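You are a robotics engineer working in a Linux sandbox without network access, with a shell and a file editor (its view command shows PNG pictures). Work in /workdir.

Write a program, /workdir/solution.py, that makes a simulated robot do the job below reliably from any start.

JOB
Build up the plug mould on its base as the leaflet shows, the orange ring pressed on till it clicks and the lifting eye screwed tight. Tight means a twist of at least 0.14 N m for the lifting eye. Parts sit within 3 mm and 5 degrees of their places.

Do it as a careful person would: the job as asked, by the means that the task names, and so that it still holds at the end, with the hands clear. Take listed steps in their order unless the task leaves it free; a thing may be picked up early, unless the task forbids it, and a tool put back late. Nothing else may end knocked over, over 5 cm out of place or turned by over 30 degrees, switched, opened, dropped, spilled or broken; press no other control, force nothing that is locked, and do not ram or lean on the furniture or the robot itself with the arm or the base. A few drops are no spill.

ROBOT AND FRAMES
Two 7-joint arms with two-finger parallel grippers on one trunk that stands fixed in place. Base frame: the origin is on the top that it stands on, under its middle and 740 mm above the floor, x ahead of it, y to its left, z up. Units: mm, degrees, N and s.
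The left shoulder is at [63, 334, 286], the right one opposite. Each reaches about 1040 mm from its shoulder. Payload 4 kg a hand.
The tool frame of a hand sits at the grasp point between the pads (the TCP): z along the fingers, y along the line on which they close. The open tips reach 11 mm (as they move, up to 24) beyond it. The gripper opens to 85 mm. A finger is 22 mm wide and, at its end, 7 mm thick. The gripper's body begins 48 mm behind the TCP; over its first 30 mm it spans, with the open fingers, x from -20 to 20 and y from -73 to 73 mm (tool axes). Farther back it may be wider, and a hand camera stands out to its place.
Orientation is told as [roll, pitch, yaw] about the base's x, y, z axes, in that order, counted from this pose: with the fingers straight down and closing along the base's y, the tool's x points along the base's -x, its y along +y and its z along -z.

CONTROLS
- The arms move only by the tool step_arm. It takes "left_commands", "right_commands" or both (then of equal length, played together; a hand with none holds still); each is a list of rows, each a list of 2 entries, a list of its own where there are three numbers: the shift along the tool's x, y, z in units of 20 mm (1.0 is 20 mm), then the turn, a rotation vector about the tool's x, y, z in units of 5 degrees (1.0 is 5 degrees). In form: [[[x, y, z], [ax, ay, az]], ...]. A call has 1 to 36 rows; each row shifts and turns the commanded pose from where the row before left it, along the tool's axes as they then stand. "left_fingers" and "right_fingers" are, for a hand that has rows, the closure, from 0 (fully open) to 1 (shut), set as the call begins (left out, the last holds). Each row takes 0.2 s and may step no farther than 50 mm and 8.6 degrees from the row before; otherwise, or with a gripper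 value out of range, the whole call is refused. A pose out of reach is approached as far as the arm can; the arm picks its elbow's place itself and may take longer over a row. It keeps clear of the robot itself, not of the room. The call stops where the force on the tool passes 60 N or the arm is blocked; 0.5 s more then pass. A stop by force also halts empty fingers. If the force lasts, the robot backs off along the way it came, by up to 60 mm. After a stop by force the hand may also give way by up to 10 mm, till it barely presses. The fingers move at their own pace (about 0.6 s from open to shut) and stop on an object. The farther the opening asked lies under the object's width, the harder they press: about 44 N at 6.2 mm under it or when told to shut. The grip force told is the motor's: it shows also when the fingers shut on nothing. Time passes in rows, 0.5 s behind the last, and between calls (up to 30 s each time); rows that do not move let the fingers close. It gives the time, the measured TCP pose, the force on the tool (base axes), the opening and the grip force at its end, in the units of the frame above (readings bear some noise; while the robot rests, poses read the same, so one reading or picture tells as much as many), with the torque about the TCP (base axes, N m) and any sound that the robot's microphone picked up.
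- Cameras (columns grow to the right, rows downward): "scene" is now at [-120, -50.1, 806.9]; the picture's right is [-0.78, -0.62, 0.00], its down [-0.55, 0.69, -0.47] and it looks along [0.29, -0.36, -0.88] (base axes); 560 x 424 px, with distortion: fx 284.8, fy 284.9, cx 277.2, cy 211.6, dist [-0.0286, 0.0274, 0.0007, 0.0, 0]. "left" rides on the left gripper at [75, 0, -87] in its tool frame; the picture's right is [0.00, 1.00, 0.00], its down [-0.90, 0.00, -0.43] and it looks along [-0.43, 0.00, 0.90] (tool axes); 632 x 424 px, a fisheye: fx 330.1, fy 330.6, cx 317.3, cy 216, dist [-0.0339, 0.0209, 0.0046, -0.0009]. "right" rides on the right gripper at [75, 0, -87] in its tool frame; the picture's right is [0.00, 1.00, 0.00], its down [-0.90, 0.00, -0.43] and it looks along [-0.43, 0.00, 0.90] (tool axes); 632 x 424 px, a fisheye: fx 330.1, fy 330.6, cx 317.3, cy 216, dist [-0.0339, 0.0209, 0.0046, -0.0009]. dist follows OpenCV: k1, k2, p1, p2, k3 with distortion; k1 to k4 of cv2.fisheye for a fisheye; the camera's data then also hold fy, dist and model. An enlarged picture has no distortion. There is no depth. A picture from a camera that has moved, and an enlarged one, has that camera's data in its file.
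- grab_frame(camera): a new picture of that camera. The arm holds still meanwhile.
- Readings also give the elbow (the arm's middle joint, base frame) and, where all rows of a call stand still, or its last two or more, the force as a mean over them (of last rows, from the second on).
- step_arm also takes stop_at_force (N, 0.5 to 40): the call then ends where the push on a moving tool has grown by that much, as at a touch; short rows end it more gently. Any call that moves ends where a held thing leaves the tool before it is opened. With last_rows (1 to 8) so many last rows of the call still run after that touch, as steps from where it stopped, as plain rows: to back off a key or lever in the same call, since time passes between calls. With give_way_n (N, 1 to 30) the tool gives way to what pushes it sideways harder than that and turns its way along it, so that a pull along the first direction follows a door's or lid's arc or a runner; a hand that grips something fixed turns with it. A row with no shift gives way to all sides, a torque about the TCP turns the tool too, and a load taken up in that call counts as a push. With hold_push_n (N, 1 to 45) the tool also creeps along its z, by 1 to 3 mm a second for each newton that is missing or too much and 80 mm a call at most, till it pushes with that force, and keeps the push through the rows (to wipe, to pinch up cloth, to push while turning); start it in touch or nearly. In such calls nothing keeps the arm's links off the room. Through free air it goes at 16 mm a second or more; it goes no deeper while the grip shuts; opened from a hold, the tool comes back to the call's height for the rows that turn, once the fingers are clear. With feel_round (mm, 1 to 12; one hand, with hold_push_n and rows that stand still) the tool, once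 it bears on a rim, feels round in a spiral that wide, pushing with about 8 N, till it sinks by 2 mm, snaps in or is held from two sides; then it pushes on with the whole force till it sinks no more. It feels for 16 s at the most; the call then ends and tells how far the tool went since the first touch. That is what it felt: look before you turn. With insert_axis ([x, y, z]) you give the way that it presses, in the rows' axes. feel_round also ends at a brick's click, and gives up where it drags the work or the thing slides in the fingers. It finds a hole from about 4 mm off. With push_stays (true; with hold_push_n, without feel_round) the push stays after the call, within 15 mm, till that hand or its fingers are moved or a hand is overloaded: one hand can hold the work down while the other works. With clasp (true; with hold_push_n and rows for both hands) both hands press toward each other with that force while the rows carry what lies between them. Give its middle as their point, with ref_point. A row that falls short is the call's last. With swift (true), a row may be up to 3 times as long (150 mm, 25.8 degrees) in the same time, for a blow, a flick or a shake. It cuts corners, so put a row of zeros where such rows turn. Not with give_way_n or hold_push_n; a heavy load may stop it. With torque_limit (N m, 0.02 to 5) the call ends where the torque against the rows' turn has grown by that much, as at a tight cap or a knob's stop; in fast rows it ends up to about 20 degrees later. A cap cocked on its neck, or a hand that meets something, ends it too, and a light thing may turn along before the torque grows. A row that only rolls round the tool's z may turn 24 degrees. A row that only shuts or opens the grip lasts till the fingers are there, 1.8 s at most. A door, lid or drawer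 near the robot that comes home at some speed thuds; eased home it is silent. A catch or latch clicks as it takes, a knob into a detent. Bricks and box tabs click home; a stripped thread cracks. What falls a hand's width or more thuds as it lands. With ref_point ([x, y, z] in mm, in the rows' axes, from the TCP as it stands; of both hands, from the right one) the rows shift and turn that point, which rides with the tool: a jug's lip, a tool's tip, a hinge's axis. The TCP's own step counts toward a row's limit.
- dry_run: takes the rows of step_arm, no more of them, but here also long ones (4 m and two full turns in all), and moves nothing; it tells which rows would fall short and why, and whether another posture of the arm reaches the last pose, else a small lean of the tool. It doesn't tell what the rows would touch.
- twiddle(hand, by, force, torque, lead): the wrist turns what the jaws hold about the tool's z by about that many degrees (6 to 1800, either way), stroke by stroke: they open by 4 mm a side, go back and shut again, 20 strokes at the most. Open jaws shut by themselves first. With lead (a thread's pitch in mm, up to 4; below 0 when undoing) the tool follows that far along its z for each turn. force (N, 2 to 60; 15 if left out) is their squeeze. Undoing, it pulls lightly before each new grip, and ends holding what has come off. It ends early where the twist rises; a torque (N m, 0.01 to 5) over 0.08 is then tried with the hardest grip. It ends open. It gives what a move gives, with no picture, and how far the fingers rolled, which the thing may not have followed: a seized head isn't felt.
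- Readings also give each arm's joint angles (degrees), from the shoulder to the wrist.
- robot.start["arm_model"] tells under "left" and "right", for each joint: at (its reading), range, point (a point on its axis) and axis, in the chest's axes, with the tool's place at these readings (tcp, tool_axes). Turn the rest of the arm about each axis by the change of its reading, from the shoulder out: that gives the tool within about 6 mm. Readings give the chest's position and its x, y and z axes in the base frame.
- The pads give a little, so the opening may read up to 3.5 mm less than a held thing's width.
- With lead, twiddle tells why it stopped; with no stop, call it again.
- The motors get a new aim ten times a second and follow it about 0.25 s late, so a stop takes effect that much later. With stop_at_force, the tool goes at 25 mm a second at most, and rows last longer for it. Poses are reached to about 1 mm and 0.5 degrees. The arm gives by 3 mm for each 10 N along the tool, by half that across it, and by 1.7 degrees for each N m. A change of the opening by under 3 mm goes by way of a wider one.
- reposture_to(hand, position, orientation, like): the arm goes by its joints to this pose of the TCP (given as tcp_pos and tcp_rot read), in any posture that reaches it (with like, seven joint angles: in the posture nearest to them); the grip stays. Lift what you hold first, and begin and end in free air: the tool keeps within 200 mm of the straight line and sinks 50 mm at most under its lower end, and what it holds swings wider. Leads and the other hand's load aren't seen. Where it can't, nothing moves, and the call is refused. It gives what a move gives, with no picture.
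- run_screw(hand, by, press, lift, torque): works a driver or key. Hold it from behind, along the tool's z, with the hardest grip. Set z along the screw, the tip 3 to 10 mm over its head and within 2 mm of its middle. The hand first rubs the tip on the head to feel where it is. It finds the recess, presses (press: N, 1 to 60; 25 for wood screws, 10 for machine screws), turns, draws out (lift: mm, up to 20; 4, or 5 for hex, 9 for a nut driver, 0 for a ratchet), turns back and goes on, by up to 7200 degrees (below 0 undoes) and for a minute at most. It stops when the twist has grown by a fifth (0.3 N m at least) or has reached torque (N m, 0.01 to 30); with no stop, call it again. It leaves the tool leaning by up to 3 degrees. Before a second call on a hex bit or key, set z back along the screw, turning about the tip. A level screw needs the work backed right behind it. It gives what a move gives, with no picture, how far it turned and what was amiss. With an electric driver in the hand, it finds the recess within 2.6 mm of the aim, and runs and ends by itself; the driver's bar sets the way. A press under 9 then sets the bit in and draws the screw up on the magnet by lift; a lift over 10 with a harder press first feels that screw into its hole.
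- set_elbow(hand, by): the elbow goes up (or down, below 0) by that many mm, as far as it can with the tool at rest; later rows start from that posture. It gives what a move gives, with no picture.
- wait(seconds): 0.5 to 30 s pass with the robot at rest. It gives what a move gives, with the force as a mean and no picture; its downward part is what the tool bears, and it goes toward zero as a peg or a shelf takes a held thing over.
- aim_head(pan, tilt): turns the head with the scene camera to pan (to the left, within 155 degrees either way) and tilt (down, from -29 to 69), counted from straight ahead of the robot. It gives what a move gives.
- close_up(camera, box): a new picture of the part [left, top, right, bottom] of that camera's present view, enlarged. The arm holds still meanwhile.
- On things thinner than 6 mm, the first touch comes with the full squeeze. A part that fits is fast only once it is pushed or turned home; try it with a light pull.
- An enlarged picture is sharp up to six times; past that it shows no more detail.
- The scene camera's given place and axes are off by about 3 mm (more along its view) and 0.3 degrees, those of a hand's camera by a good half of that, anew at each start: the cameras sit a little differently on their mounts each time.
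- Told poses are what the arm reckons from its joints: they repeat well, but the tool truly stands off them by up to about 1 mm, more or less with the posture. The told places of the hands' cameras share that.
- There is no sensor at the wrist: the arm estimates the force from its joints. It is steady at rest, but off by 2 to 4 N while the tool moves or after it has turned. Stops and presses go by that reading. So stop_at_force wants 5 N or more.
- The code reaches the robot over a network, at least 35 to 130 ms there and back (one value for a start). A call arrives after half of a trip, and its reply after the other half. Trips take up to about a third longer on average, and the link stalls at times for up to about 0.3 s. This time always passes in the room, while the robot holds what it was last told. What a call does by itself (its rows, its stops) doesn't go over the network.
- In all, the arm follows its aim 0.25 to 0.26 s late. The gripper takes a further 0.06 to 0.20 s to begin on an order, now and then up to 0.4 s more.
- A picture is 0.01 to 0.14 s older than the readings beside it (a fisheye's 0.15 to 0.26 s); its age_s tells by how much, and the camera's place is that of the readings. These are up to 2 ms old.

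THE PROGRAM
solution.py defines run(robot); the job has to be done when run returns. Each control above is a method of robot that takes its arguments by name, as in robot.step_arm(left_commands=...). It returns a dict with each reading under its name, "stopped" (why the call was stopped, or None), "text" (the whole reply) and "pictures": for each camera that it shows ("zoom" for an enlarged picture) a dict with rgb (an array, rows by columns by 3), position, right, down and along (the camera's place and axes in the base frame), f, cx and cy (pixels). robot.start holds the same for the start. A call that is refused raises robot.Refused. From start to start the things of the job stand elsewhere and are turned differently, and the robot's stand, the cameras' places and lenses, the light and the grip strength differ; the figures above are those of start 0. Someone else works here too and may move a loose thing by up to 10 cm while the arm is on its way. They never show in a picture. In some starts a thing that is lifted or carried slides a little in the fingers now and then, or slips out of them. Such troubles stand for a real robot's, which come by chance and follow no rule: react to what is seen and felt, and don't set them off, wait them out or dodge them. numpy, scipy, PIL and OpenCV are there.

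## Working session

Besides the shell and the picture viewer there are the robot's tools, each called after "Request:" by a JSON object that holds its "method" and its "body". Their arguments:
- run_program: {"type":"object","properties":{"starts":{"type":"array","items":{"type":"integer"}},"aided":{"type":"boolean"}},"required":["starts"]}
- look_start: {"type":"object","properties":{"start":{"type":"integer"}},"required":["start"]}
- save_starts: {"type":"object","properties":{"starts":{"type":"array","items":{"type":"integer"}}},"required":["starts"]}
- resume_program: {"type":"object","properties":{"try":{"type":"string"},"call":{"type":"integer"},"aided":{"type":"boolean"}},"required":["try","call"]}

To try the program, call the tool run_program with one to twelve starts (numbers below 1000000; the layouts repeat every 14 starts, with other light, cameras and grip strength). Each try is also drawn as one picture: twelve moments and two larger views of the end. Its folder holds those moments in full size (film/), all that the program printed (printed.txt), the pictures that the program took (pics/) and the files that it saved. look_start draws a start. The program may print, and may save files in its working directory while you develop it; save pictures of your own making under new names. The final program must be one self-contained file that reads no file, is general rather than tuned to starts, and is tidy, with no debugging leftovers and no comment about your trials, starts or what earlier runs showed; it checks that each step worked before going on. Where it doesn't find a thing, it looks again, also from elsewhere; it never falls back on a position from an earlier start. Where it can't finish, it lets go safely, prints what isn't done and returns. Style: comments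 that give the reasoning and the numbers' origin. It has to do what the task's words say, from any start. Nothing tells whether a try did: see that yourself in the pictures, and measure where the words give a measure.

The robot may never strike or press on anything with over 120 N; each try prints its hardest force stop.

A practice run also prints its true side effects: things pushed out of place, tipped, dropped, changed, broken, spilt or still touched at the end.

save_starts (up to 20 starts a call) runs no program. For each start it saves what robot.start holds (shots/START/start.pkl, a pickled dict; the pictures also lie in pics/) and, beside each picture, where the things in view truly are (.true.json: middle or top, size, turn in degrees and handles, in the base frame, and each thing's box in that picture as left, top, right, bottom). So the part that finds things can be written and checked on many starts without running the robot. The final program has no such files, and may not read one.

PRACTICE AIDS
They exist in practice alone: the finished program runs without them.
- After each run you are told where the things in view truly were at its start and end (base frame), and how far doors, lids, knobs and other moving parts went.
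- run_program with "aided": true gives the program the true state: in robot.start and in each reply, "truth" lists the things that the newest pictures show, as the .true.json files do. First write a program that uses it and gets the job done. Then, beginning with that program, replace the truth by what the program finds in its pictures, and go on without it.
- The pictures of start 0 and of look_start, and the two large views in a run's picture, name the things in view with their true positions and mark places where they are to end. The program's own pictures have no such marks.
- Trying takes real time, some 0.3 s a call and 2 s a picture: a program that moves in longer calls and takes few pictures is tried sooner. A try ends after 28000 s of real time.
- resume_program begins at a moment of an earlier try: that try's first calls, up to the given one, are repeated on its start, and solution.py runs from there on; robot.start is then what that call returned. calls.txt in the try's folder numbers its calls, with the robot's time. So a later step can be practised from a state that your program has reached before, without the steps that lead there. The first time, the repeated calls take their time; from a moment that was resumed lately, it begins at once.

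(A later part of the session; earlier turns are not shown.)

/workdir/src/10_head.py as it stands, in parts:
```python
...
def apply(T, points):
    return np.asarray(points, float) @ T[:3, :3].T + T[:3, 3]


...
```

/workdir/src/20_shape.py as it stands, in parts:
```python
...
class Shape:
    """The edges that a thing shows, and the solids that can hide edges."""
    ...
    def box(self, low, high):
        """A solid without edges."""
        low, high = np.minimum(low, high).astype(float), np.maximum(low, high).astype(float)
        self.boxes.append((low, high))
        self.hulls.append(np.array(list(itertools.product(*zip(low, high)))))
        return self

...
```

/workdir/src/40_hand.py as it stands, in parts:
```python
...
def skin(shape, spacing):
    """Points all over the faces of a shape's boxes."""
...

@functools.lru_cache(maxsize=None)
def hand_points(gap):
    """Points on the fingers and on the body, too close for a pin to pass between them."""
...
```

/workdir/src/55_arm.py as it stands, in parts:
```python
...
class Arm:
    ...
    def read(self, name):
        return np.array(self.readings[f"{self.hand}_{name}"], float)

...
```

```bash
cd /workdir && cat src/50_kin.py src/55_arm.py src/60_plan.py
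```

```text
# ---------------------------------------------------------------- the arms' reach

def about(axis, angles):
    """Rotation matrices about y (axis 1) or z (axis 2) for an array of angles."""
    vectors = np.zeros((np.size(angles), 3))
    vectors[:, axis] = np.ravel(angles)
    return Rotation.from_rotvec(vectors, degrees=True).as_matrix()


def three_angles(R):
    """a, b, c with R = Rz(a) Ry(b) Rz(c)."""
    return np.degrees([np.arctan2(R[:, 1, 2], R[:, 0, 2]), np.arccos(np.clip(R[:, 2, 2], -1, 1)),
                       np.arctan2(R[:, 2, 1], -R[:, 2, 0])])


def other_branch(angles, where):
    return np.where(where, [wrap(angles[0] + 180), -angles[1], wrap(angles[2] + 180)], angles)


class Linkage:
    """An arm as a ball shoulder, a hinge elbow and a ball wrist. That leaves out side
    offsets of some 20 mm, which the margins of the plans cover."""

    def __init__(self, model, chest):
        points = apply(chest, model["point"])
        self.shoulder = np.append(points[0, :2], points[1, 2])
        self.upper, self.fore = norm(points[3] - points[1]), norm(points[5] - points[3])
        self.hand = norm(apply(chest, model["tcp"]) - points[5])
        self.sign = -np.sign(model["axis"][0][2])  # the arms are mirror images

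    def solve(self, tools, swivel):
        """Joint angles, elbows and wrists for tool poses; swivel turns the elbow out of
        the upright plane through shoulder and wrist. Also the shoulder-wrist distance."""
        wrist = tools[:, :3, 3] - self.hand * tools[:, :3, 2]
        span = norm(wrist - self.shoulder)
        out = unit(wrist - self.shoulder)
        up = unit((0, 0, 1) - out * out[:, 2:])
        angle = np.radians(np.broadcast_to(swivel, len(tools)))[:, None]
        bulge = np.cos(angle) * up + np.sin(angle) * np.cross(out, up)
        run = (self.upper ** 2 - self.fore ** 2 + span ** 2) / (2 * span)
        rise = np.sqrt(np.maximum(self.upper ** 2 - run ** 2, 1))
        elbow = self.shoulder + run[:, None] * out + rise[:, None] * bulge
        upper, fore = unit(elbow - self.shoulder), unit(wrist - elbow)
        hinge = unit(np.cross(upper, fore))
        frame = np.stack([np.cross(hinge, upper), hinge, upper], 2)
        bend = np.degrees(np.arccos(np.clip((upper * fore).sum(1), -1, 1)))
        first = three_angles(frame)
        first = other_branch(first, np.abs(first[2]) > 90)
        last = three_angles((frame @ about(1, bend)).transpose(0, 2, 1)
                            @ tools[:, :3, :3] @ about(2, 180))
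        s = self.sign
        joints = np.stack([-s * first[0], first[1], s * first[2], bend,
                           s * last[0], last[1], s * last[2]], 1)
        return joints, elbow, wrist, span

    def forward(self, joints):
        """Tool poses, elbows and wrists for rows of joint angles."""
        q, s = np.atleast_2d(joints).T, self.sign
        upper = about(2, -s * q[0]) @ about(1, q[1]) @ about(2, s * q[2])
        fore = upper @ about(1, q[3])
        tools = np.tile(np.eye(4), (q.shape[1], 1, 1))
        tools[:, :3, :3] = fore @ about(2, s * q[4]) @ about(1, q[5]) @ about(2, s * q[6] - 180)
        elbow = self.shoulder + self.upper * upper[:, :, 2]
        wrist = elbow + self.fore * fore[:, :, 2]
        tools[:, :3, 3] = wrist + self.hand * tools[:, :3, 2]
        return tools, elbow, wrist


def segment_distance(points, a, b):
    """Distances of points from the segments a to b; the arrays broadcast."""
    along = b - a
    share = np.clip(((points - a) * along).sum(-1) / (along * along).sum(-1), 0, 1)
    return norm(points - a - share[..., None] * along)


def squeeze(margin, wanted):
    """The cost of a margin: 0 from the wanted size on, 1 at nothing, endless below."""
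    return np.where(margin < 0, np.inf, np.maximum(1 - margin / wanted, 0) ** 2)

# ---------------------------------------------------------------- moving an arm

DOWN = np.diag([-1.0, 1.0, -1.0])  # the tool's axes at roll, pitch and yaw 0
STILL = [[0, 0, 0], [0, 0, 0]]
ALOFT = 215  # moves by the joints may sink 50 mm, and nothing on the bench is over 140 high

# Balls that cover the hand and the wrist, in the tool frame: centre and radius.
HAND_BALLS = np.array([(0, -30, -10, 25), (0, 30, -10, 25), (0, -45, -65, 35), (0, 45, -65, 35),
                       (0, 0, -125, 50), (80, 0, -100, 25), (56, -25, -153, 30), (56, 25, -153, 30),
                       (0, 0, -185, 45), (0, 0, -245, 45)], float)


class Trouble(Exception):
    """A step did not work out."""


class Arm:
    """One arm with its camera. Both arms share one dict of the newest readings."""

    def __init__(self, robot, hand, readings):
        self.robot, self.hand, self.readings = robot, hand, readings
        chest = pose(readings["chest position"], np.transpose(readings["chest axes"]))
        self.linkage = Linkage(readings["arm_model"][hand], chest)
        self.ranges = np.array(readings["arm_model"][hand]["range"], float)
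        self.lens = readings["pictures"][hand]
        self.mount = np.zeros(6)
        self.other = None
        self.rest = self.joints  # where it waits while the other arm works

    def read(self, name):
        return np.array(self.readings[f"{self.hand}_{name}"], float)

    @property
    def tool(self):
        axes = Rotation.from_euler("xyz", self.read("tcp_rot"), degrees=True).as_matrix()
        return pose(self.read("tcp_pos"), axes @ DOWN)

    @property
    def joints(self):
        return self.read("joint angles")

    @property
    def gap(self):
        return float(self.read("finger_gap"))

    def call(self, control, **arguments):
        try:
            reply = getattr(self.robot, control)(**arguments)
        except self.robot.Refused as refusal:
            raise Trouble(f"{control} was refused: {refusal}") from None
        if "t" in reply:
            self.readings.update(reply)
        log_call(self, control, arguments, reply)  # DEBUG
        return reply

    # ---- what it can reach

    def posture_cost(self, tools, joints, elbow, wrist, ground, load=()):
        """How tight postures are; endless where they are out of reach or would touch."""
        shoulder, far = self.linkage.shoulder, self.other.linkage.shoulder
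        # The elbow's two stops leave 235 to 735 mm between shoulder and wrist.
        span = norm(wrist - shoulder)
        cost = squeeze(span - 246, 50) + squeeze(729 - span, 25)
        slack = np.minimum(joints - self.ranges[:, 0], self.ranges[:, 1] - joints)
        cost += squeeze(slack[:, [0, 1, 2, 4, 6]] - 12, 25).sum(1) + squeeze(slack[:, 5] - 4, 12)
        cost += squeeze(np.abs(joints[:, 5]) - 12, 20)  # a straight wrist would have to spin

        held = np.vstack([HAND_BALLS, *load])
        hand = (tools[:, :3, :3] @ held[:, :3].T + tools[:, :3, 3:]).transpose(0, 2, 1)
        limb = np.stack([wrist + share * (elbow - wrist) for share in (0, 0.33, 0.67, 1)], 1)
        balls, radii = np.hstack([hand, limb]), np.append(held[:, 3], [48] * 4)
        tool, (its_elbow,), (its_wrist,) = self.other.linkage.forward(self.other.rest)
        trunk = [(np.array([0.0, 0, 0]), np.array([0.0, 0, 70]), 52),
                 (np.array([-55.0, 0, 100]), np.array([-55.0, 0, 900]), 25)]
        posts = [(top - (0, 0, 95), top, 55) for top in (shoulder, far)]
        limbs = [(far, its_elbow, 52), (its_elbow, its_wrist, 48), (its_wrist, tool[0, :3, 3], 80)]
        gaps = [(segment_distance(balls, a, b) - radii - r).min(1) for a, b, r in trunk + posts + limbs]
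        gaps.append((segment_distance(hand, shoulder, elbow[:, None]) - held[:, 3] - 50).min(1))
        cost += squeeze(np.min(gaps, 0) - 18, 35)
        clear = ground.over(ground.limbs, np.hstack([hand[:, 8:10], limb])).min(1)
        return cost + squeeze(clear - 55, 30)

    def strain(self, tools, ground, load=()):
        """Cost and joint angles of tool poses, for each of some places of the elbow."""
        swivels = np.repeat((0, -15, 15, -30, 30), len(tools))
        tools = np.tile(tools, (5, 1, 1))
        joints, elbow, wrist, _ = self.linkage.solve(tools, swivels)
        cost = self.posture_cost(tools, joints, elbow, wrist, ground, load) + np.abs(swivels) / 40
        return cost.reshape(5, -1), joints.reshape(5, -1, 7)

    def aloft(self, tool):
        """A pose high over this one; nearer to the shoulder, if the arm is stretched."""
        tool = raised(tool, max(0, ALOFT - tool[2, 3]))
        out = apply(tool, (0, 0, -self.linkage.hand)) - self.linkage.shoulder
        spare = np.sqrt(max(715 ** 2 - out[2] ** 2, 1)) - norm(out[:2])
        return shifted(tool, min(spare, 0) * unit(out * (1, 1, 0)))

    # ---- moving

    def rows(self, poses, stride, turning):
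        """Rows of step_arm from where the tool is through the poses."""
        rows, last = [], self.tool
        for goal in poses:
            distance, angle = apart(last, goal)
            count, start = int(max(distance / stride, angle / turning)) + 1, last
            for share in np.arange(1, count + 1) / count:
                step = inverse(last) @ between(start, goal, share)
                rows.append([(step[:3, 3] / 20).tolist(), (turn_of(step) / 5).tolist()])
                last = last @ step
        return rows

    def play(self, rows, gap=None, **options):
        """Plays rows; tells why they were stopped, if they were."""
        if gap is not None:
            options[f"{self.hand}_fingers"] = float(np.clip(1 - gap / OPEN, 0, 1))
        for first in range(0, len(rows), 36):
            reply = self.call("step_arm", **{f"{self.hand}_commands": rows[first:first + 36]}, **options)
            if reply["stopped"]:
                return reply["stopped"]
        return None

    def move(self, *poses, stride=30, turning=7, gap=None):
        """Through free air. A last still row lets the arm settle."""
        stopped = self.play(self.rows(poses, stride, turning) + [STILL], gap)
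        distance, angle = apart(self.tool, poses[-1])
        if stopped or distance > 5 or angle > 3:
            raise Trouble(f"the {self.hand} arm did not get there: {stopped or 'out of reach'}")

    def feel(self, *poses, force, stride=4):
        """Slowly, till a touch; tells whether there was one."""
        return self.play(self.rows(poses, stride, 3), stop_at_force=force)

    def grip(self, gap):
        self.play([STILL] * 2, gap)

    def reaches(self, *poses):
        """Whether the robot itself finds this way within reach."""
        rows = self.rows(poses, 1e4, 60)
        return "short" not in self.call("dry_run", **{f"{self.hand}_commands": rows})["text"]

    def swing(self, tool, joints):
        """By the joints, high over the bench, into the posture that was planned."""
        angles = Rotation.from_matrix(tool[:3, :3] @ DOWN).as_euler("xyz", degrees=True)
        stopped = self.call("reposture_to", hand=self.hand, position=tool[:3, 3].tolist(),
                            orientation=angles.tolist(), like=np.asarray(joints).tolist())["stopped"]
        if stopped:
            raise Trouble(f"the {self.hand} arm was stopped: {stopped}")

    def rise(self):
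        if self.tool[2, 3] < ALOFT - 5:
            top = self.aloft(self.tool)
            straight = raised(self.tool, min(40, top[2, 3] - self.tool[2, 3]))
            self.move(straight, top, stride=40)

    # ---- looking

    def view(self, picture, tool=None, load=()):
        """The place of the camera comes from the readings: that told with a picture is less exact."""
        tool = self.tool if tool is None else tool
        view = View(picture, tool @ CAMERA, self.mount)
        view.hiders = [(finger_shape(self.gap), tool), (body_shape(self.gap), tool),
                       *((shape, tool @ hold) for shape, hold in load)]
        return view

    def look(self, points=None):
        """A picture, enlarged round the points if there are any."""
        if points is None:
            return self.view(self.call("grab_frame", camera=self.hand)["pictures"][self.hand])
        whole = self.view(self.lens)
        uv = np.clip(whole.project(points), 0, whole.size)
        # Past six times, an enlarged picture shows no more.
        half = np.clip(np.ptp(uv, axis=0).max() / 2, whole.size[0] / 11, whole.size / 2)
        middle = np.clip((uv.min(0) + uv.max(0)) / 2, half, whole.size - half)
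        box = [int(v) for v in (*(middle - half), *(middle + half))]
        return self.view(self.call("close_up", camera=self.hand, box=box)["pictures"]["zoom"])

    def calibrate(self):
        """Finds how the camera sits on its mount, from how it shows the open fingers."""
        marks = jaw_marks()
        picture = self.call("close_up", camera=self.hand, box=[
            int(v) for v in np.tile(self.lens["rgb"].shape[1::-1], 2) * (0.24, 0.45, 0.76, 1)])
        view = View(picture["pictures"]["zoom"], CAMERA)
        # The spreads are those of the same 29 cameras.
        T, score = seek(view, marks, np.eye(4), (3, 3, 6, 0, 0, 0), (1,) * 6,
                        (1, 1, 2.2, 0.2, 0.2, 0.2), CAMERA)
        if score > 0.6:
            error = inverse(T @ CAMERA) @ CAMERA
            self.mount[:] = *error[:3, 3], *turn_of(error)
        note("calibrate", self.hand, self.mount, score)  # DEBUG
        return score > 0.6

# ---------------------------------------------------------------- planning

TILTS = (0, 8, 16, 23, 30, 37, 44)  # leans of the gripper about its closing line
APPROACH, RELEASE = 12, 8           # how much wider than the part the fingers open


def grasps(kind):
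    """Tool poses in a part's frame, with the width there and a cost. The pads stay flat on
    the part's sides, so the gripper can lean only about its closing line. With a lean
    above 0 the camera is on the upper side, where it is out of the way and sees more."""
    for (yaw, width, feet), sense in itertools.product(kind.grips, (0, 180)[:1 + (kind.period == 360)]):
        for tilt, (rank, foot) in itertools.product(
                sorted({s * t for t in TILTS for s in BOTH}), enumerate(feet)):
            side, axes = (1 if tilt >= 0 else -1), turn((0, tilt, 0)) @ DOWN
            # The pad's lowest corner is set so that the middle of the contact is on the axis.
            corner = np.array([side * 11 * (1 - abs(tilt) / 55), 0, foot])
            grasp = flat(0, 0, 0, yaw + sense) @ pose(corner - axes @ (-11 * side, 0, tip(width)), axes)
            yield grasp, width, (tilt / 35) ** 2 * (1 if tilt >= 0 else 2.5) + 0.35 * rank


def spins(period):
    """The turns about a part's axis that leave it as it is."""
    return np.array([flat(0, 0, 0, a) for a in range(0, 360, period or 15)])


def hand_cost(ground, tools, width, gap):
    """How tight it is for the hand with the fingers anywhere between width and gap."""
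    fingers, body = ground.room(tools, gap)
    return squeeze(fingers - (tip(width) - tip(gap)) - 0.7, 1) + squeeze(body - 4, 12)


def column_cost(arm, ground, tools, load=()):
    """Cost of going straight down to tool poses, with the best place of the elbow."""
    costs = [arm.strain(tools + pose((0, 0, height)) - np.eye(4), ground, load)[0] for height in (0, 60)]
    return np.maximum(*costs).min(0)


Plan = collections.namedtuple("Plan", "cost arm width grasp take_spin put_spin")


def plans(arms, kind, source, before, goal, goal_period, after, wanted=grasps):
    """Ways to bring a part from source to goal with one grasp, best first. before and after
    are the ground with the part where it lies, and without it."""
    options = list(wanted(kind))
    ends = []
    for place, period, ground, extra in ((source, kind.period, before, APPROACH),
                                         (goal, goal_period, after, RELEASE)):
        tools = np.array([place @ spins(period) @ grasp for grasp, _, _ in options])
        cost = np.array([hand_cost(ground, row, width, width + extra)
                         for row, (_, width, _) in zip(tools, options)])
        ends.append((tools, cost, spins(period)))
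    found = []
    for arm in arms:
        costs = []
        for tools, cost, _ in ends:
            cost, free = cost.copy(), np.isfinite(cost)
            if free.any():
                cost[free] += column_cost(arm, after, tools[free])
            costs.append(cost)
        for n, (grasp, width, cost) in enumerate(options):
            take, put = costs[0][n].argmin(), costs[1][n].argmin()
            cost += costs[0][n, take] + costs[1][n, put]
            if np.isfinite(cost):
                found.append(Plan(cost, arm, width, grasp, ends[0][2][take], ends[1][2][put]))
    return sorted(found, key=lambda plan: plan.cost)


def load_balls(shape, hold):
    """Balls over a held part, in the tool frame: the robot does not know of it."""
    corners = shape.corners(np.eye(4))
    low, high = corners.min(0), corners.max(0)
    radius = norm(high[1:] - low[1:]) / 2
    ends = [(x, 0, (low[2] + high[2]) / 2) for x in (0.7 * low[0], 0.7 * high[0])]
    return [np.append(centre, radius) for centre in apply(hold, ends)]


def carry_path(arm, start, end, shape, hold, ground):
    """Tool poses that carry a part 25 mm over all else, turning it only about the upright
    where it can. It tries both ways round and some bows away from the shoulder."""
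    change = end[:3, :3] @ start[:3, :3].T
    swing = np.degrees(np.arctan2(change[1, 0] - change[0, 1], change[0, 0] + change[1, 1]))
    outward = unit(((start[:3, 3] + end[:3, 3]) / 2 - arm.linkage.shoulder) * (1, 1, 0))
    points = np.vstack([shape.corners(hold), *(p[::3] for p in hand_points(round(arm.gap)))])
    shares, best = np.linspace(0, 1, 25), (np.inf, None)
    for angle, bow in itertools.product((swing, swing - 360 * np.sign(swing)), (0, 50, 100, 160, -50)):
        unturned = pose(end[:3, 3], turn((0, 0, -angle)) @ end[:3, :3])
        path = np.array([between(start, unturned, share) for share in shares])
        path[:, :3, :3] = about(2, angle * shares) @ path[:, :3, :3]
        path[:, :3, 3] += np.outer(bow * np.sin(np.pi * shares), outward)
        lift = np.maximum(25 - ground.above(ground.limbs, path, points), 0)
        path[:, 2, 3] += [lift[max(i - 2, 0):i + 3].max() for i in range(len(path))]
        cost, joints = arm.strain(path, ground, load_balls(shape, hold))
        cost[np.abs(np.diff(joints, axis=1)).max((1, 2)) > 50] = np.inf  # a joint would flip
        cost = cost.max(1).min() + abs(bow) / 200 + abs(angle) / 360
        if cost < best[0]:
            best = cost, path
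    return best[1]


def vantages(arms, ground, spot, distance):
    """Poses high over the bench from which a hand's camera looks at spot, best first."""
    cameras, costs = [], []
    for slant, bearing, roll in itertools.product((0, 10, 20, 30, 40), range(0, 360, 30), range(0, 360, 30)):
        if slant or not bearing:
            axes = turn((0, 0, bearing)) @ turn((0, slant, 0)) @ turn((0, 0, roll)) @ DOWN
            # The fingers fill the picture's lower part, so the spot goes above its middle.
            cameras.append(pose(spot - distance * axes[:, 2], axes @ turn((-8, 0, 0))))
            costs.append((slant / 25) ** 2)
    cameras = np.array(cameras)
    tools = cameras @ inverse(CAMERA)
    costs += squeeze(tools[:, 2, 3] - ALOFT, 1) + squeeze(ground.room(tools, OPEN)[1] - 40, 30)
    for arm in arms:  # the shoulders hang over the bench and must not hide the spot
        post = arm.linkage.shoulder - np.array([(0, 0, drop) for drop in (0, 60, 120)])
        costs += squeeze(segment_distance(post[:, None], cameras[:, :3, 3], spot).min(0) - 60, 70)
    found = []
    for arm in arms:
        cost, joints = arm.strain(tools, ground)
        cost = cost + costs + np.abs(joints - arm.joints).max(2) / 300
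        for elbow, n in zip(*np.unravel_index(np.argsort(cost, axis=None)[:4], cost.shape)):
            if np.isfinite(cost[elbow, n]):
                found.append((cost[elbow, n], arm, tools[n], joints[elbow, n]))
    return [entry[1:] for entry in sorted(found, key=lambda entry: entry[0])]
```

```bash
cd /workdir && cat src/70_find.py src/80_job.py src/90_debug.py build.py
```

```text
# ---------------------------------------------------------------- finding things

class Thing:
    """A loose thing and its pose, which is None while nobody knows where it is."""

    def __init__(self, name):
        self.name, self.kind, self.T = name, KINDS[name], None
        self.shape = self.kind.shape


def flipped(T):
    return T @ flat(0, 0, 0, 180)


def colour_fit(view, kind, shape, T):
    """1 if the picture has the thing's colour there, down to 0 if it has another."""
    if kind.hue:
        return min(view.hue_share(shape, T, kind.hue) / 0.25, 1)
    return np.clip(2 - max(view.hue_share(shape, T, hue) for hue in HUES) / 0.2, 0, 1)


def patches(view, kind):
    """Upright poses under the patches of a small thing's hue."""
    count, _, stats, middles = cv2.connectedComponentsWithStats(view.hued(kind.hue).astype(np.uint8))
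    rays, eye = view.rays(middles), view.camera[:3, 3]
    spots = eye + rays * ((eye[2] - kind.height / 2) / np.maximum(-rays[:, 2], 0.3))[:, None]
    width = np.ptp(kind.shape.corners(np.eye(4))[:, 0])
    return [flat(*spots[n, :2]) for n in range(1, count)
            if 0.3 < np.sqrt(stats[n, cv2.CC_STAT_AREA]) / view.scale(spots[n]) / width < 1.5]


def sightings(view, kind, shape, hiders):
    """Where a picture may show a thing that stands on the bench, the likeliest first."""
    seeds = scan(view, shape, np.eye(4), kind.period, 5)
    if kind.hue and not kind.period:
        seeds += patches(view, kind)
    found = []
    for T in seeds:
        if view.contains(view.project(shape.corners(T))).mean() < 0.9:
            continue
        T, score = fit(view, shape, T, (10, 10, 1.5, 0.2, 0.2, 10 if kind.period else 0.01),
                       hiders=hiders, widths=(2.5, 1.5, 1, 0.7))
        found.append((score * colour_fit(view, kind, shape, T), T))
    return sorted(found, key=lambda f: -f[0])


def measure(view, kind, shape, T, hiders=(), reach=4.0):
    """The exact pose of a resting thing near T, and how well the picture bears it out."""
    turning = 4 if kind.period else 0
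    T, score = seek(view, shape, T, (reach, reach, 0, 0, 0, turning), (1.3, 1.3, 1, 1, 1, 2),
                    (reach, reach, 1.2, 0.25, 0.25, turning + 0.01), hiders=hiders)
    return T, score * colour_fit(view, kind, shape, T)


def levelled(T, like):
    """T at the height and the tilt of another pose: things rest on the bench."""
    change = T[:3, :3] @ like[:3, :3].T
    yaw = np.degrees(np.arctan2(change[1, 0], change[0, 0]))
    return pose((*T[:2, 3], like[2, 3]), turn((0, 0, yaw)) @ like[:3, :3])


class Bench:
    """What is known of the bench, and the ways to look at it."""

    def __init__(self, robot):
        readings = dict(robot.start)
        self.arms = [Arm(robot, hand, readings) for hand in ("left", "right")]
        self.arms[0].other, self.arms[1].other = self.arms[::-1]
        self.calibrated = set()
        self.done = 0
        self.mould = Thing("base")  # the base with all that has been built on it
        self.mould.shape = Shape().join(self.mould.shape, np.zeros(3))
        self.holder = Thing("holder")
        self.parts = [Thing(name) for name, _ in LEAFLET]  # those that are still loose
        self.racked = {}  # part: its place in the holder
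        for name, place in RACK:
            part = next(p for p in self.parts if p.name == name and p not in self.racked)
            self.racked[part] = place

    def solids(self, *without):
        return [(thing.shape, thing.T) for thing in (self.mould, self.holder, *self.parts)
                if thing.T is not None and thing not in without]

    def ground(self, *without):
        room = [] if self.mould.T is None else [(surroundings(), self.mould.T)]
        return Ground(room + self.solids(*without))

    # ---- getting about

    def choose_rest(self, arm, bearings):
        """The arm is to wait high up, turned out by the first of the bearings that is free."""
        ground, outward = self.ground(), np.sign(arm.linkage.shoulder[1])
        for bearing in bearings:
            tool = flat(*arm.linkage.shoulder[:2], 0, outward * bearing) @ flat(430, 0, 330, 180)
            joints, elbow, wrist, _ = arm.linkage.solve(tool[None] @ pose(rot=DOWN), 0)
            if ground.over(ground.limbs, np.array([tool[:3, 3], wrist[0], elbow[0]])).min() > 150:
                arm.rest = joints[0]
                return

    def park(self, arm):
        if np.abs(arm.joints - arm.rest).max() > 15:
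            arm.rise()
            arm.swing(arm.linkage.forward(arm.rest)[0][0], arm.rest)

    def travel(self, arm, tool, joints):
        """Brings the empty hand to a pose aloft, with the other arm out of the way."""
        self.park(arm.other)
        arm.rise()
        log_swing(self, arm, joints)  # DEBUG
        arm.swing(tool, joints)
        arm.grip(OPEN)
        if arm.hand not in self.calibrated and arm.calibrate():
            self.calibrated.add(arm.hand)

    def visit(self, spot, distance, arms=None):
        """Aims a hand's camera at a spot and tells which arm that is, if one can."""
        for arm, tool, joints in vantages(arms or self.arms, self.ground(), np.array(spot), distance)[:4]:
            try:
                self.travel(arm, tool, joints)
                return arm
            except Trouble as trouble:
                print(f"Looking from elsewhere: {trouble}")
        return None

    # ---- looking for things

    def outline_of(self, thing):
        """The holder is known best by the parts that stand in it."""
        if thing is not self.holder:
            return thing.shape
        shape = Shape().join(thing.shape, np.zeros(3))
        for part, place in self.racked.items():
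            shape.join(part.shape, np.array(place, float))
        return shape

    def settle_on(self, thing, T):
        thing.T = T
        if thing is self.holder:
            for part, place in self.racked.items():
                part.T = T @ pose(place)

    def spot(self, arm, view, thing):
        """Looks for a thing in a wide picture and checks what it finds in an enlarged one."""
        shape, kind = self.outline_of(thing), thing.kind
        others = self.solids(thing, *(self.racked if thing is self.holder else ()))
        taken = Ground(others)
        seen = [(score, T) for score, T in sightings(view, kind, shape, others)
                if score > 0.3 and taken.over(taken.fingers, T[:3, 3]) > -5]
        for first, T in seen[:3]:
            close = arm.look(shape.corners(T) + (0, 0, 0) + unit(shape.corners(T) - T[:3, 3]) * 15)
            fits = [measure(close, kind, shape, guess, others)
                    for guess in ([T, flipped(T)] if kind.period == 360 else [T])]
            if thing is self.holder:  # its outline is nearly the same both ways round
                fits = [(T, score * (1 + sum(close.hue_share(part.shape, T @ pose(place), part.kind.hue)
                                             for part, place in self.racked.items() if part.kind.hue)))
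                        for T, score in fits]
            T, score = max(fits, key=lambda f: f[1])
            note("spot", thing.name, T, first, [f[1] for f in fits])  # DEBUG
            show("spot " + thing.name, close, [(shape, T)])  # DEBUG
            if score > 0.5:
                self.settle_on(thing, levelled(T, np.eye(4)))
                return True
        return False

    def missing(self):
        things = [self.mould, self.holder, *(p for p in self.parts if p not in self.racked)]
        return sorted((t for t in things if t.T is None),
                      key=lambda t: -np.ptp(t.shape.corners(np.eye(4))[:, 0]))

    def search(self, spots, distance, wanted=None, arms=None):
        """Looks at spot after spot till the wanted things, or all, have been found."""
        for spot in spots:
            lacking = [thing for thing in self.missing() if wanted is None or thing in wanted]
            if not lacking:
                break
            arm = self.visit(spot, distance, arms)
            if arm:
                view = arm.look()
                show("search", view, [])  # DEBUG
                for thing in lacking:
                    self.spot(arm, view, thing)

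    def survey(self):
        """Finds the base near where the head is looking, and all else round the base."""
        head = self.arms[0].readings["pictures"]["scene"]
        eye, along = np.array(head["position"]), np.array(head["along"])
        gaze = eye - along * eye[2] / along[2]
        near, far = sorted(self.arms, key=lambda arm: norm(arm.linkage.shoulder - gaze))
        self.choose_rest(far, [0])
        middle = (gaze + near.tool[:3, 3]) * (0.5, 0.5, 0)
        self.search(middle + [(0, 0, 0), (150, 0, 0), (80, 180, 0), (80, -180, 0), (280, 0, 0)],
                    420, [self.mould], [near])
        if self.mould.T is None:
            raise Trouble("the base was not found")
        self.choose_rest(near, [60, 45, 30, 15, 0])
        self.search(self.overview(), 380)

    def overview(self):
        """Spots from which the bench between the yellow tapes can be seen."""
        return apply(self.mould.T, [(200, -20, 0), (-190, 20, 0), (0, -60, 0), (-190, 140, 0),
                                    (270, 80, 0), (250, -130, 0), (-220, -120, 0)])

# ---------------------------------------------------------------- the job

def doubted(change, usual, doubt):
    """The part of a measured change that is put down to an error of the size doubt. Changes
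    are of the usual size as a rule, but one that is far beyond both is believed."""
    spread = usual ** 2 + max(change ** 2 - 4 * (usual ** 2 + doubt ** 2), 0)
    return change * doubt ** 2 / (spread + doubt ** 2)


class Job(Bench):
    """Takes the parts one by one and puts them on the mould."""

    def find_again(self, thing):
        was, thing.T = thing.T[:3, 3] * (1, 1, 0), None
        self.search([was, *self.overview()], 340, [thing])

    def hover(self, tool, width, top):
        """The tool raised so that the fingertips are 22 mm over a height."""
        lowest = apply(tool, hand_points(round(width))[0])[:, 2].min()
        return raised(tool, max(top + 22 - lowest, 0))

    def look_at(self, arm, shape, T, margin=10):
        corners = shape.corners(T)
        return arm.look(corners + margin * unit(corners - corners.mean(0)))

    def pick(self, part, plan):
        """Takes a part and tells its pose in the tool frame."""
        arm, ground = plan.arm, self.ground(part)
        take = part.T @ plan.take_spin @ plan.grasp
        hover = self.hover(take, plan.width, part.shape.corners(part.T)[:, 2].max())
        aloft = arm.aloft(hover)
        cost, joints = arm.strain(np.array([aloft, hover, take]), ground)
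        self.travel(arm, aloft, joints[cost.sum(1).argmin(), 0])
        if not arm.reaches(hover, take):
            raise Trouble(f"the {part.name} is out of reach that way")
        arm.move(hover)

        view = self.look_at(arm, part.shape, part.T, 14)
        T, score = measure(view, part.kind, part.shape, part.T, self.solids(part), 5)
        note("seen", part.name, T, "moved", T[:3, 3] - part.T[:3, 3], score)  # DEBUG
        show("seen " + part.name, view, [(part.shape, T)])  # DEBUG
        if score < 0.35:
            self.find_again(self.holder if part in self.racked else part)
            return None
        part.T = levelled(T, part.T)
        take = raised(part.T, np.clip(T[2, 3] - part.T[2, 3], -1.5, 1.5)) @ plan.take_spin @ plan.grasp
        arm.move(raised(take, hover[2, 3] - take[2, 3] - 12), gap=plan.width + APPROACH)
        if arm.feel(take, force=14):
            raise Trouble(f"the fingers touched something beside the {part.name}")
        arm.grip(0)
        note("grip", arm.gap, arm.read("contact_force"), apart(arm.tool, take))  # DEBUG
        if not plan.width - 4.5 < arm.gap < plan.width + 1.5:
            raise Trouble(f"the fingers did not close on the {part.name}")
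        # The pads centre the part between them; along them it stays as it lay.
        slip = (inverse(arm.tool) @ take)[:3, 3] * (1, 0, 1)
        hold = pose(slip) @ inverse(plan.grasp)
        self.racked.pop(part, None)
        arm.move(raised(arm.tool, 25), stride=8)
        note("lifted", arm.gap, arm.read("contact_force"))  # DEBUG
        return hold

    def held(self, arm, part, hold, width):
        """Measures how the part sits in the fingers now."""
        if arm.gap < width - 5:
            raise Trouble(f"the {part.name} has slipped out of the fingers")
        tool, kind = arm.tool, part.kind
        expected, pads = tool @ hold, tool @ pose((0, 0, tip(width) - 6))
        view = self.look_at(arm, part.shape, expected, 8)
        T, score = seek(view, part.shape, expected, (4, 0, 4, 0, 9, 0), (1, 1, 1, 1, 1.5, 1),
                        (2, 0.25, 2, 0.25, 4, 0.25), pads, keep=5)
        show("held " + part.name, view, [(part.shape, T)])  # DEBUG
        # One picture tells the distance and the tilt of a small part only by its size, so
        # these count only as far as they stand out from the doubt about that size.
        middle = (0, 0, kind.height / 2)
        sight = apply(T, middle) - view.camera[:3, 3]
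        depth = (apply(T, middle) - apply(expected, middle)) @ unit(sight)
        tilt = turn_of(inverse(tool) @ T @ inverse(hold))[1]
        size = np.ptp(part.shape.corners(np.eye(4)), axis=0)
        note("held", part.name, "across %.2f depth %.2f tilt %.2f" % ((apply(T, middle) - apply(expected, middle)) @ np.cross(tool[:3, 1], unit(sight)), depth, tilt), score, arm.gap)  # DEBUG
        T = moved(T, (0, 0, 0, 0, -doubted(tilt, 1.0, np.degrees(2 * kind.rough / size.max())), 0),
                  pose(apply(T, middle), tool[:3, :3]))
        T = shifted(T, -unit(sight) * doubted(depth, 0.7, norm(sight) * kind.rough / size[:2].max()))
        return inverse(tool) @ T

    def lower(self, arm, put):
        """Lowers the part onto its guides by feel; tells how far it stays above its place."""
        left = np.inf
        for _ in range(6):
            touched = arm.feel(raised(put, -1.0), force=18, stride=2)
            before, left = left, arm.tool[2, 3] - put[2, 3]
            note("down", bool(touched), arm.tool[:3, 3] - put[:3, 3], turn_of(arm.tool @ inverse(put)), arm.read("contact_force"), arm.read("torque"))  # DEBUG
            if left < 1.5 or left > before - 1.5:
                break
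            # After a stop the hand has given way to the side, so it goes on from there.
            put = shifted(put, (arm.tool[:3, 3] - put[:3, 3]) * (1, 1, 0))
        return left

    def outlook(self, arm, part, hold, put, ground):
        """A pose near the part's place from which the camera sees the mould past the part."""
        points = np.vstack([part.shape.corners(hold), *hand_points(round(arm.gap))])
        best = (-np.inf, None)
        for along, across in itertools.product((0, -35, 35), (0, -35, 35, -70, 70)):
            tool = shifted(raised(put, part.kind.entry + 12),
                           along * unit(put[:3, 0] * (1, 1, 0)) + across * put[:3, 1])
            tool = raised(tool, max(0, 12 - ground.above(ground.body, tool[None], points)[0]))
            _, seen, _, _, weights = arm.view(arm.lens, tool, [(part.shape, hold)]).edges(
                self.mould.shape, self.mould.T)
            upper = seen[:, 2] > self.level - 3
            merit = (3 * np.log(min(weights[upper].sum(), 260) + 1) - np.hypot(along, across) / 70
                     - arm.strain(tool[None], ground, load_balls(part.shape, hold))[0].min())
            if merit > best[0]:
                best = merit, tool
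        return best[1]

    def sight_mould(self, arm, seat, load=()):
        """The pose of the mould as this arm's camera and readings have it, near a seat."""
        shape, T = self.mould.shape, self.mould.T
        _, points, _, _, _ = arm.view(arm.lens, None, load).edges(shape, T)
        view = arm.look(apply(T, points[norm(points - seat) < 100]))
        view.hiders += [(held, arm.tool @ hold) for held, hold in load]
        found, score = seek(view, shape, T, (4, 4, 2, 0, 0, 0), (1.3, 1.3, 2, 1, 1, 1),
                            (2, 2, 1.5, 0.25, 0.25, 0.5), T @ pose(seat))
        note("mould", apply(found, seat) - apply(T, seat), turn_of(inverse(T) @ found), score)  # DEBUG
        show("mould", view, [(shape, found)])  # DEBUG
        return found, view

    def carry(self, arm, part, hold, end, ground):
        path = carry_path(arm, arm.tool, end, part.shape, hold, ground)
        if path is not None and arm.reaches(*path[::2], end):
            arm.move(*path, end)
            return
        note("carry by joints", path is None)  # DEBUG
        arm.rise()
        aloft = arm.aloft(end)
        cost, joints = arm.strain(np.array([aloft, end]), ground)
        arm.swing(aloft, joints[cost.sum(1).argmin(), 0])
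        arm.move(end)

    def put(self, part, plan, hold, seat):
        arm, ground, entry = plan.arm, self.ground(part), part.kind.entry
        place = pose(seat) @ plan.put_spin
        self.carry(arm, part, hold, self.outlook(arm, part, hold, self.mould.T @ place @ inverse(hold), ground), ground)
        mould, _ = self.sight_mould(arm, seat, [(part.shape, hold)])
        over = raised(mould @ place @ inverse(hold), entry + 8)
        arm.move(raised(over, max(arm.tool[2, 3] - over[2, 3], 4)), over, stride=20)
        hold = self.held(arm, part, hold, plan.width)
        put = mould @ place @ inverse(hold)
        arm.move(raised(put, entry + 3))
        note("over", (inverse(put) @ arm.tool)[:3, 3] * 0 + arm.tool[:3, 3] - put[:3, 3], turn_of(arm.tool @ inverse(put)), arm.read("contact_force"))  # DEBUG
        left = self.lower(arm, put)
        if left > 2:
            self.held(arm, part, hold, plan.width)  # DEBUG
            raise Trouble(f"the {part.name} does not go home")
        arm.grip(plan.width + RELEASE)
        arm.move(self.hover(arm.tool, plan.width, (mould @ place)[2, 3] + part.kind.height), stride=12)
        arm.grip(OPEN)
        mould, view = self.sight_mould(arm, seat, [(part.shape, inverse(arm.tool) @ mould @ place)])
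        view.hiders.pop()
        T, score = seek(view, part.shape, mould @ place, (0, 0, 6, 0, 0, 0), (1,) * 6,
                        (0.3, 0.3, 3, 1.5, 1.5, 0.5), hiders=[(self.mould.shape, mould)])
        note("placed", part.name, T[:3, 3] - (mould @ place)[:3, 3], tilt_of(inverse(mould) @ T), score)  # DEBUG
        show("placed " + part.name, view, [(part.shape, T)])  # DEBUG

    def fit_on(self, name, seat):
        seat = np.array(seat, float)
        self.level = max([16] + [low + KINDS[n].height for n, (_, _, low) in LEAFLET[:self.done] if "plate" in n and n != "ejector plate"])
        options = []
        for part in (p for p in self.parts if p.name == name and p.T is not None):
            found = plans(self.arms, part.kind, part.T, self.ground(), self.mould.T @ pose(seat),
                          part.kind.period, self.ground(part))
            options += [(plan.cost, part, plan) for plan in found[:3]]
        if not options:
            raise Trouble(f"no way was found to fetch the {name}")
        _, part, plan = min(options, key=lambda option: option[0])
        log_plan(self, part, plan, seat)  # DEBUG
        hold = self.pick(part, plan)
        if hold is None:
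            return self.fit_on(name, seat)
        self.put(part, plan, hold, seat)
        self.parts.remove(part)
        self.mould.shape.join(part.shape, seat)


def run(robot):
    job = Job(robot)
    try:
        if job.mould.T is None:
            job.survey()
        for name, seat in LEAFLET[job.done:13]:
            checkpoint(job)  # DEBUG
            job.fit_on(name, seat)
            job.done += 1
        checkpoint(job)  # DEBUG
    except Trouble as trouble:
        print(f"Not done: {trouble}")


# ---------------------------------------------------------------- development only
import pickle, time, os
RESUME = None
COUNT = {"calls": 0, "pics": 0, "t0": time.time()}


def text_of(v):
    if isinstance(v, np.ndarray) and v.shape == (4, 4):
        return "<%.1f %.1f %.1f yaw %.1f tilt %.1f>" % (*v[:3, 3], yaw_of(v), tilt_of(v))
    if isinstance(v, (np.ndarray, list, tuple)):
        return "[" + " ".join(text_of(x) for x in v) + "]"
    if isinstance(v, (float, np.floating)):
        return "%.2f" % v
    return str(v)


def note(*values):
    line = "#%d " % COUNT["calls"] + " ".join(text_of(v) for v in values)
    with open("log.txt", "a") as f:
        f.write(line + "\n")


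def log_call(arm, control, arguments, reply):
    COUNT["calls"] += 1
    extra = [l for l in reply.get("text", "").split("\n")
             if not l.startswith(("left_", "right_", "left joints", "right joints", "chest", "head", "t:")) and l.strip()]
    if control in ("close_up", "grab_frame") or "every row is in reach" in reply.get("text", ""):
        extra = []
    if extra or reply.get("stopped"):
        note("  !", control, arm.hand, (" | ".join(extra) or reply.get("stopped")).replace("the force on the tool changed by as much as was asked; the commanded pose now lies on the row's line, as far along as the tool got", "TOUCH"))
    with open("moves.txt", "a") as f:
        f.write("#%d %.0fs t=%s %s %s %s\n" % (COUNT["calls"], time.time() - COUNT["t0"], arm.readings["t"], control, arm.hand, text_of(
            [arm.read(k) for k in ("tcp_pos", "tcp_rot", "contact_force", "joint angles")] + [arm.gap])))


def log_swing(bench, arm, joints):
    ground = bench.ground()
    tools, elbow, wrist = arm.linkage.forward(np.linspace(arm.joints, joints, 15))
    room = min(min(r.min() for r in ground.room(tools, OPEN)), ground.over(ground.limbs, wrist).min() - 50)
    if room < 60:
        note("swing room", float(room))


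def log_plan(job, part, plan, seat):
    take, put = part.T @ plan.take_spin @ plan.grasp, job.mould.T @ pose(seat) @ plan.put_spin @ plan.grasp
    note("PLAN", part.name, seat, plan.arm.hand, "cost", float(plan.cost), "width", plan.width,
         "tilt %.0f" % np.degrees(np.arcsin(plan.grasp[2, 0])), "z %.1f" % plan.grasp[2, 3],
         "yaw %.0f>%.0f" % (yaw_of(take @ pose(rot=DOWN)), yaw_of(put @ pose(rot=DOWN))))


def show(name, view, items):
    COUNT["pics"] += 1
    image = view.rgb.astype(np.uint8).copy()
    for shape, T in items:
        for u, v in view.edges(shape, T)[2]:
            cv2.circle(image, (int(u * 16), int(v * 16)), 12, (255, 0, 255), -1, cv2.LINE_AA, 4)
    cv2.putText(image, "%d %s" % (COUNT["calls"], name), (5, 22), 0, 0.8, (255, 255, 0), 2)
    cv2.imwrite("v%04d_%s.jpg" % (COUNT["calls"], name.replace(" ", "_")), image[:, :, ::-1])
    with open("views.pkl", "ab") as f:
        state = dict(view.__dict__, rgb=cv2.imencode(".png", view.rgb.astype(np.uint8))[1], _slopes={}, hiders=[(s.__dict__, T) for s, T in view.hiders])
        pickle.dump((COUNT["calls"], name, state, [T for _, T in items]), f)


def checkpoint(job):
    def plain(thing):
        return thing.name, thing.T, job.racked.get(thing)
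    state = dict(calls=COUNT["calls"], done=job.done, mould=job.mould.T, holder=job.holder.T, calibrated=job.calibrated,
                 parts=[plain(p) for p in job.parts], arms=[(a.mount, a.rest, a.lens) for a in job.arms],
                 readings={k: v for k, v in job.arms[0].readings.items() if k != "pictures"})
    pickle.dump(state, open("state%02d.pkl" % job.done, "wb"))
    note("CHECKPOINT", job.done, "t", job.arms[0].readings["t"], "real %.0f" % (time.time() - COUNT["t0"]))


def restore(robot, state):
    class Start:
        start = dict(state["readings"], pictures={"left": state["arms"][0][2], "right": state["arms"][1][2]})
    job = Job(Start)
    for arm, (mount, rest, _) in zip(job.arms, state["arms"]):
        arm.robot, arm.mount, arm.rest = robot, mount, rest
    job.done, job.mould.T, job.holder.T, job.calibrated = state["done"], state["mould"], state["holder"], state["calibrated"]
    job.parts, job.racked = [], {}
    for name, T, place in state["parts"]:
        job.parts.append(Thing(name))
        job.parts[-1].T = T
        if place is not None:
            job.racked[job.parts[-1]] = place
    for name, seat in LEAFLET[:job.done]:
        job.mould.shape.join(KINDS[name].shape, np.array(seat, float))
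    COUNT["calls"] = state["calls"]
    return job


def resumed(robot):
    if RESUME:
        import base64, zlib
        return restore(robot, pickle.loads(zlib.decompress(base64.b64decode(RESUME))))
"""build.py [final | STATE.pkl] [extra.py]: writes solution.py"""
import sys,glob,pickle,base64,zlib,numpy as np
args=sys.argv[1:]; final='final' in args
parts=[open(f).read().strip('\n') for f in sorted(glob.glob('/workdir/src/[0-9]*.py')) if not(final and '90_' in f)]
parts+=[open(a).read() for a in args if a.endswith('.py')]
s='\n\n\n'.join(parts)+'\n'
if final: s=''.join(l for l in s.splitlines(True) if '# DEBUG' not in l)
for a in args:
    if a.endswith('.pkl'):
        st=pickle.load(open(a,'rb'))
        for m,r,lens in st['arms']: lens['rgb']=np.zeros_like(lens['rgb'])
        s=s.replace('job = Job(robot)','job = resumed(robot)').replace('RESUME = None','RESUME = %r'%base64.b64encode(zlib.compress(pickle.dumps(st))).decode()); print('resume at call',st['calls'])
open('/workdir/solution.py','w').write(s); compile(s,'solution.py','exec'); print(len(s.splitlines()),'lines')
```

```bash
cd /workdir && tail -5 runs/013_start3/calls.txt | cut -c1-600; cat runs/013_start3/printed.txt; ls runs/013_start3/film
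```

```text
105 205.6 s step_arm
106 207.0 s step_arm
107 208.6 s step_arm
108 208.9 s dry_run
109 215.3 s step_arm
Not done: the left arm did not get there: out of reach
00_46s.png
01_61s.png
02_77s.png
03_96s.png
04_112s.png
05_120s.png
06_134s.png
07_143s.png
08_164s.png
09_183s.png
10_194s.png
11_215s.png
```

View /workdir/runs/013_start3/film.png

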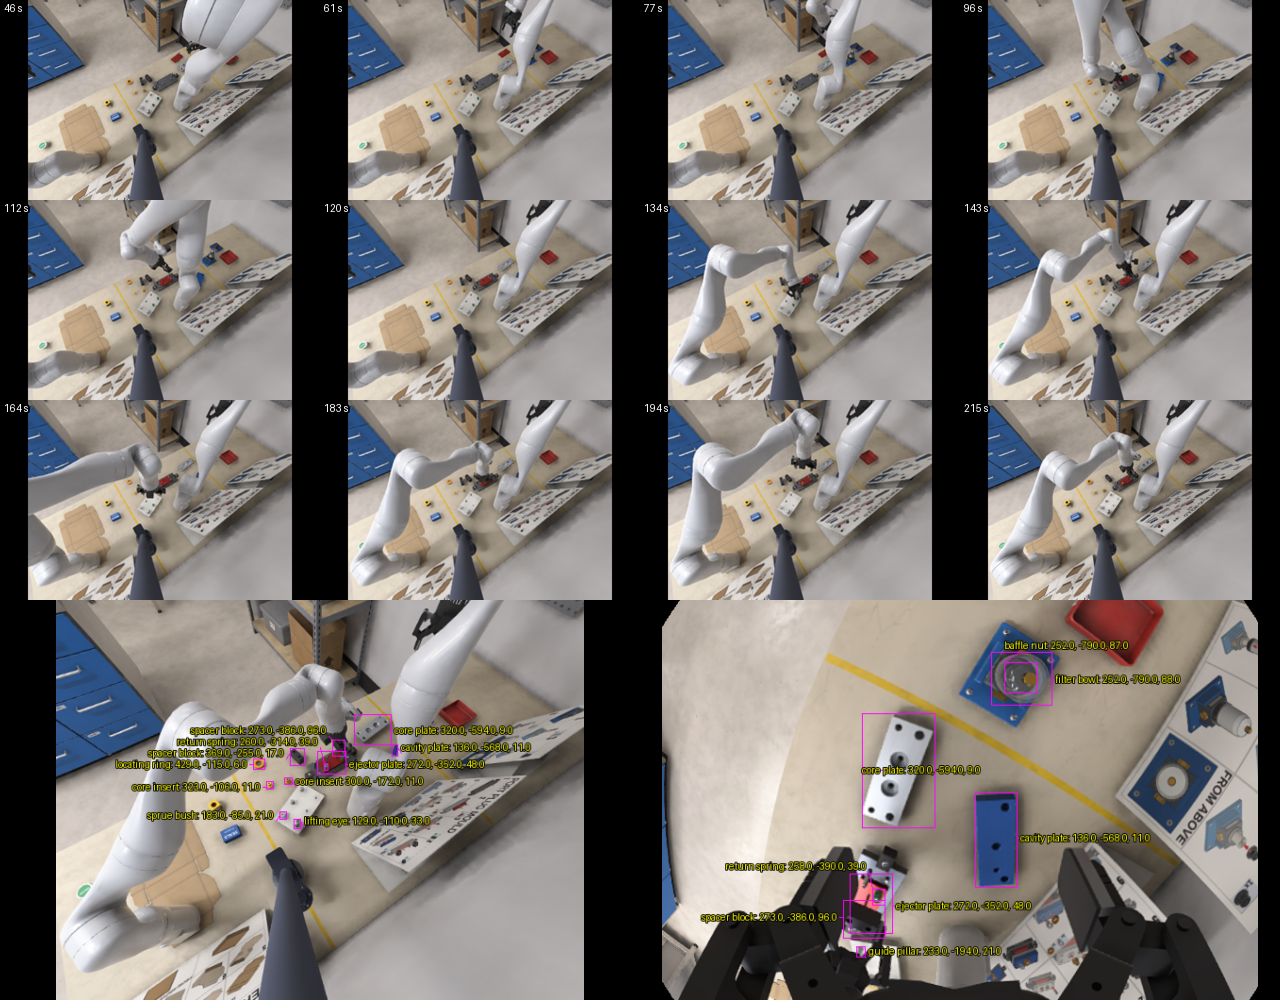

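```bash
cd /workdir && python3 - <<'E'
import re
p='src/40_hand.py'; s=open(p).read()
s=s.replace('''@functools.lru_cache(maxsize=None)
def hand_points''','''def envelope(shape, T):
    """Points all over the box that holds a shape."""
    corners = shape.corners(np.eye(4))
    return apply(T, skin(Shape().box(corners.min(0), corners.max(0)), 9))


@functools.lru_cache(maxsize=None)
def hand_points''')
open(p,'w').write(s)
p='src/80_job.py'; s=open(p).read()
s=s.replace("points = np.vstack([part.shape.corners(hold), *hand_points(round(arm.gap))])","points = np.vstack([envelope(part.shape, hold), *hand_points(round(arm.gap))])")
open(p,'w').write(s)
p='src/60_plan.py'; s=open(p).read()
s=s.replace("points = np.vstack([shape.corners(hold), *(p[::3] for p in hand_points(round(arm.gap)))])","points = np.vstack([envelope(shape, hold), *(p[::3] for p in hand_points(round(arm.gap)))])")
open(p,'w').write(s)
E
python3 build.py runs/013_start3/state03.pkl
```

```text
resume at call 97
1671 lines
```

Request:
{"method": "resume_program", "body": {"try": "runs/013_start3", "call": 97}}

```text
start 3: the program ran to its end; ended at 374 s after 106 calls; force stops 0; side effects: none; picture: runs/014_start3/film.png
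truly, at the start (base frame, mm): ejector plate middle [421.0, -574.0, 32.0], turned 101.0 degrees; core plate middle [320.0, -594.0, 9.0], turned 97.0 degrees; cavity plate middle [136.0, -568.0, 11.0], turned 124.0 degrees; return spring middle [179.0, -219.0, 29.0], turned 115.0 degrees; spacer block middle [369.0, -255.0, 17.0], turned 100.0 degrees; core insert middle [300.0, -172.0, 11.0], turned 90.0 degrees; guide pillar middle [233.0, -194.0, 21.0], turned 115.0 degrees; return spring middle [154.0, -165.0, 29.0], turned 115.0 degrees; spacer block middle [373.0, -196.0, 17.0], turned 76.0 degrees; core insert middle [323.0, -106.0, 11.0], turned 86.0 degrees; guide pillar middle [208.0, -140.0, 21.0], turned 115.0 degrees; sprue bush middle [183.0, -85.0, 21.0], turned 115.0 degrees; locating ring middle [429.0, -115.0, 6.0], turned -66.0 degrees; lifting eye middle [129.0, -110.0, 33.0], turned 115.0 degrees; filter bowl middle [252.0, -790.0, 88.0], turned 90.0 degrees; baffle nut middle [252.0, -790.0, 87.0], turned 90.0 degrees
truly, at the end (base frame, mm): ejector plate middle [272.0, -352.0, 48.0], turned 90.0 degrees; core plate middle [272.0, -352.0, 59.0], turned 90.0 degrees; cavity plate middle [136.0, -568.0, 11.0], turned 124.0 degrees; return spring middle [259.0, -390.0, 39.0], turned 155.0 degrees; spacer block middle [272.0, -286.0, 33.0], turned 90.0 degrees; core insert middle [272.0, -330.0, 69.0], turned -180.0 degrees; return spring middle [260.0, -314.0, 39.0], turned 110.0 degrees; spacer block middle [272.0, -418.0, 33.0], turned 90.0 degrees; core insert middle [272.0, -375.0, 69.0], turned 70.0 degrees; sprue bush middle [183.0, -85.0, 21.0], turned 115.0 degrees; locating ring middle [429.0, -115.0, 6.0], turned -66.0 degrees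; lifting eye middle [129.0, -110.0, 33.0], turned 115.0 degrees; pin holder middle [181.0, -152.0, 14.0], turned 115.0 degrees; filter bowl middle [252.0, -790.0, 88.0], turned 90.0 degrees; baffle nut middle [252.0, -790.0, 87.0], turned 90.0 degrees; new element middle [252.0, -790.0, 61.0], turned -90.0 degrees
truly, parts that move: brown kit box left front ear turns from 90 (shut) to 0 (open) degrees: -0 at the start, -0 to -0 on the way, -0 at the end; brown kit box right side turns from 90 (shut) to 0 (open) degrees: 0 at the start, 0 to 0 on the way, 0 at the end; brown kit box left side turns from 90 (shut) to 0 (open) degrees: 0 at the start, 0 to 0 on the way, 0 at the end
Not done: the left arm did not get there: out of reach
```

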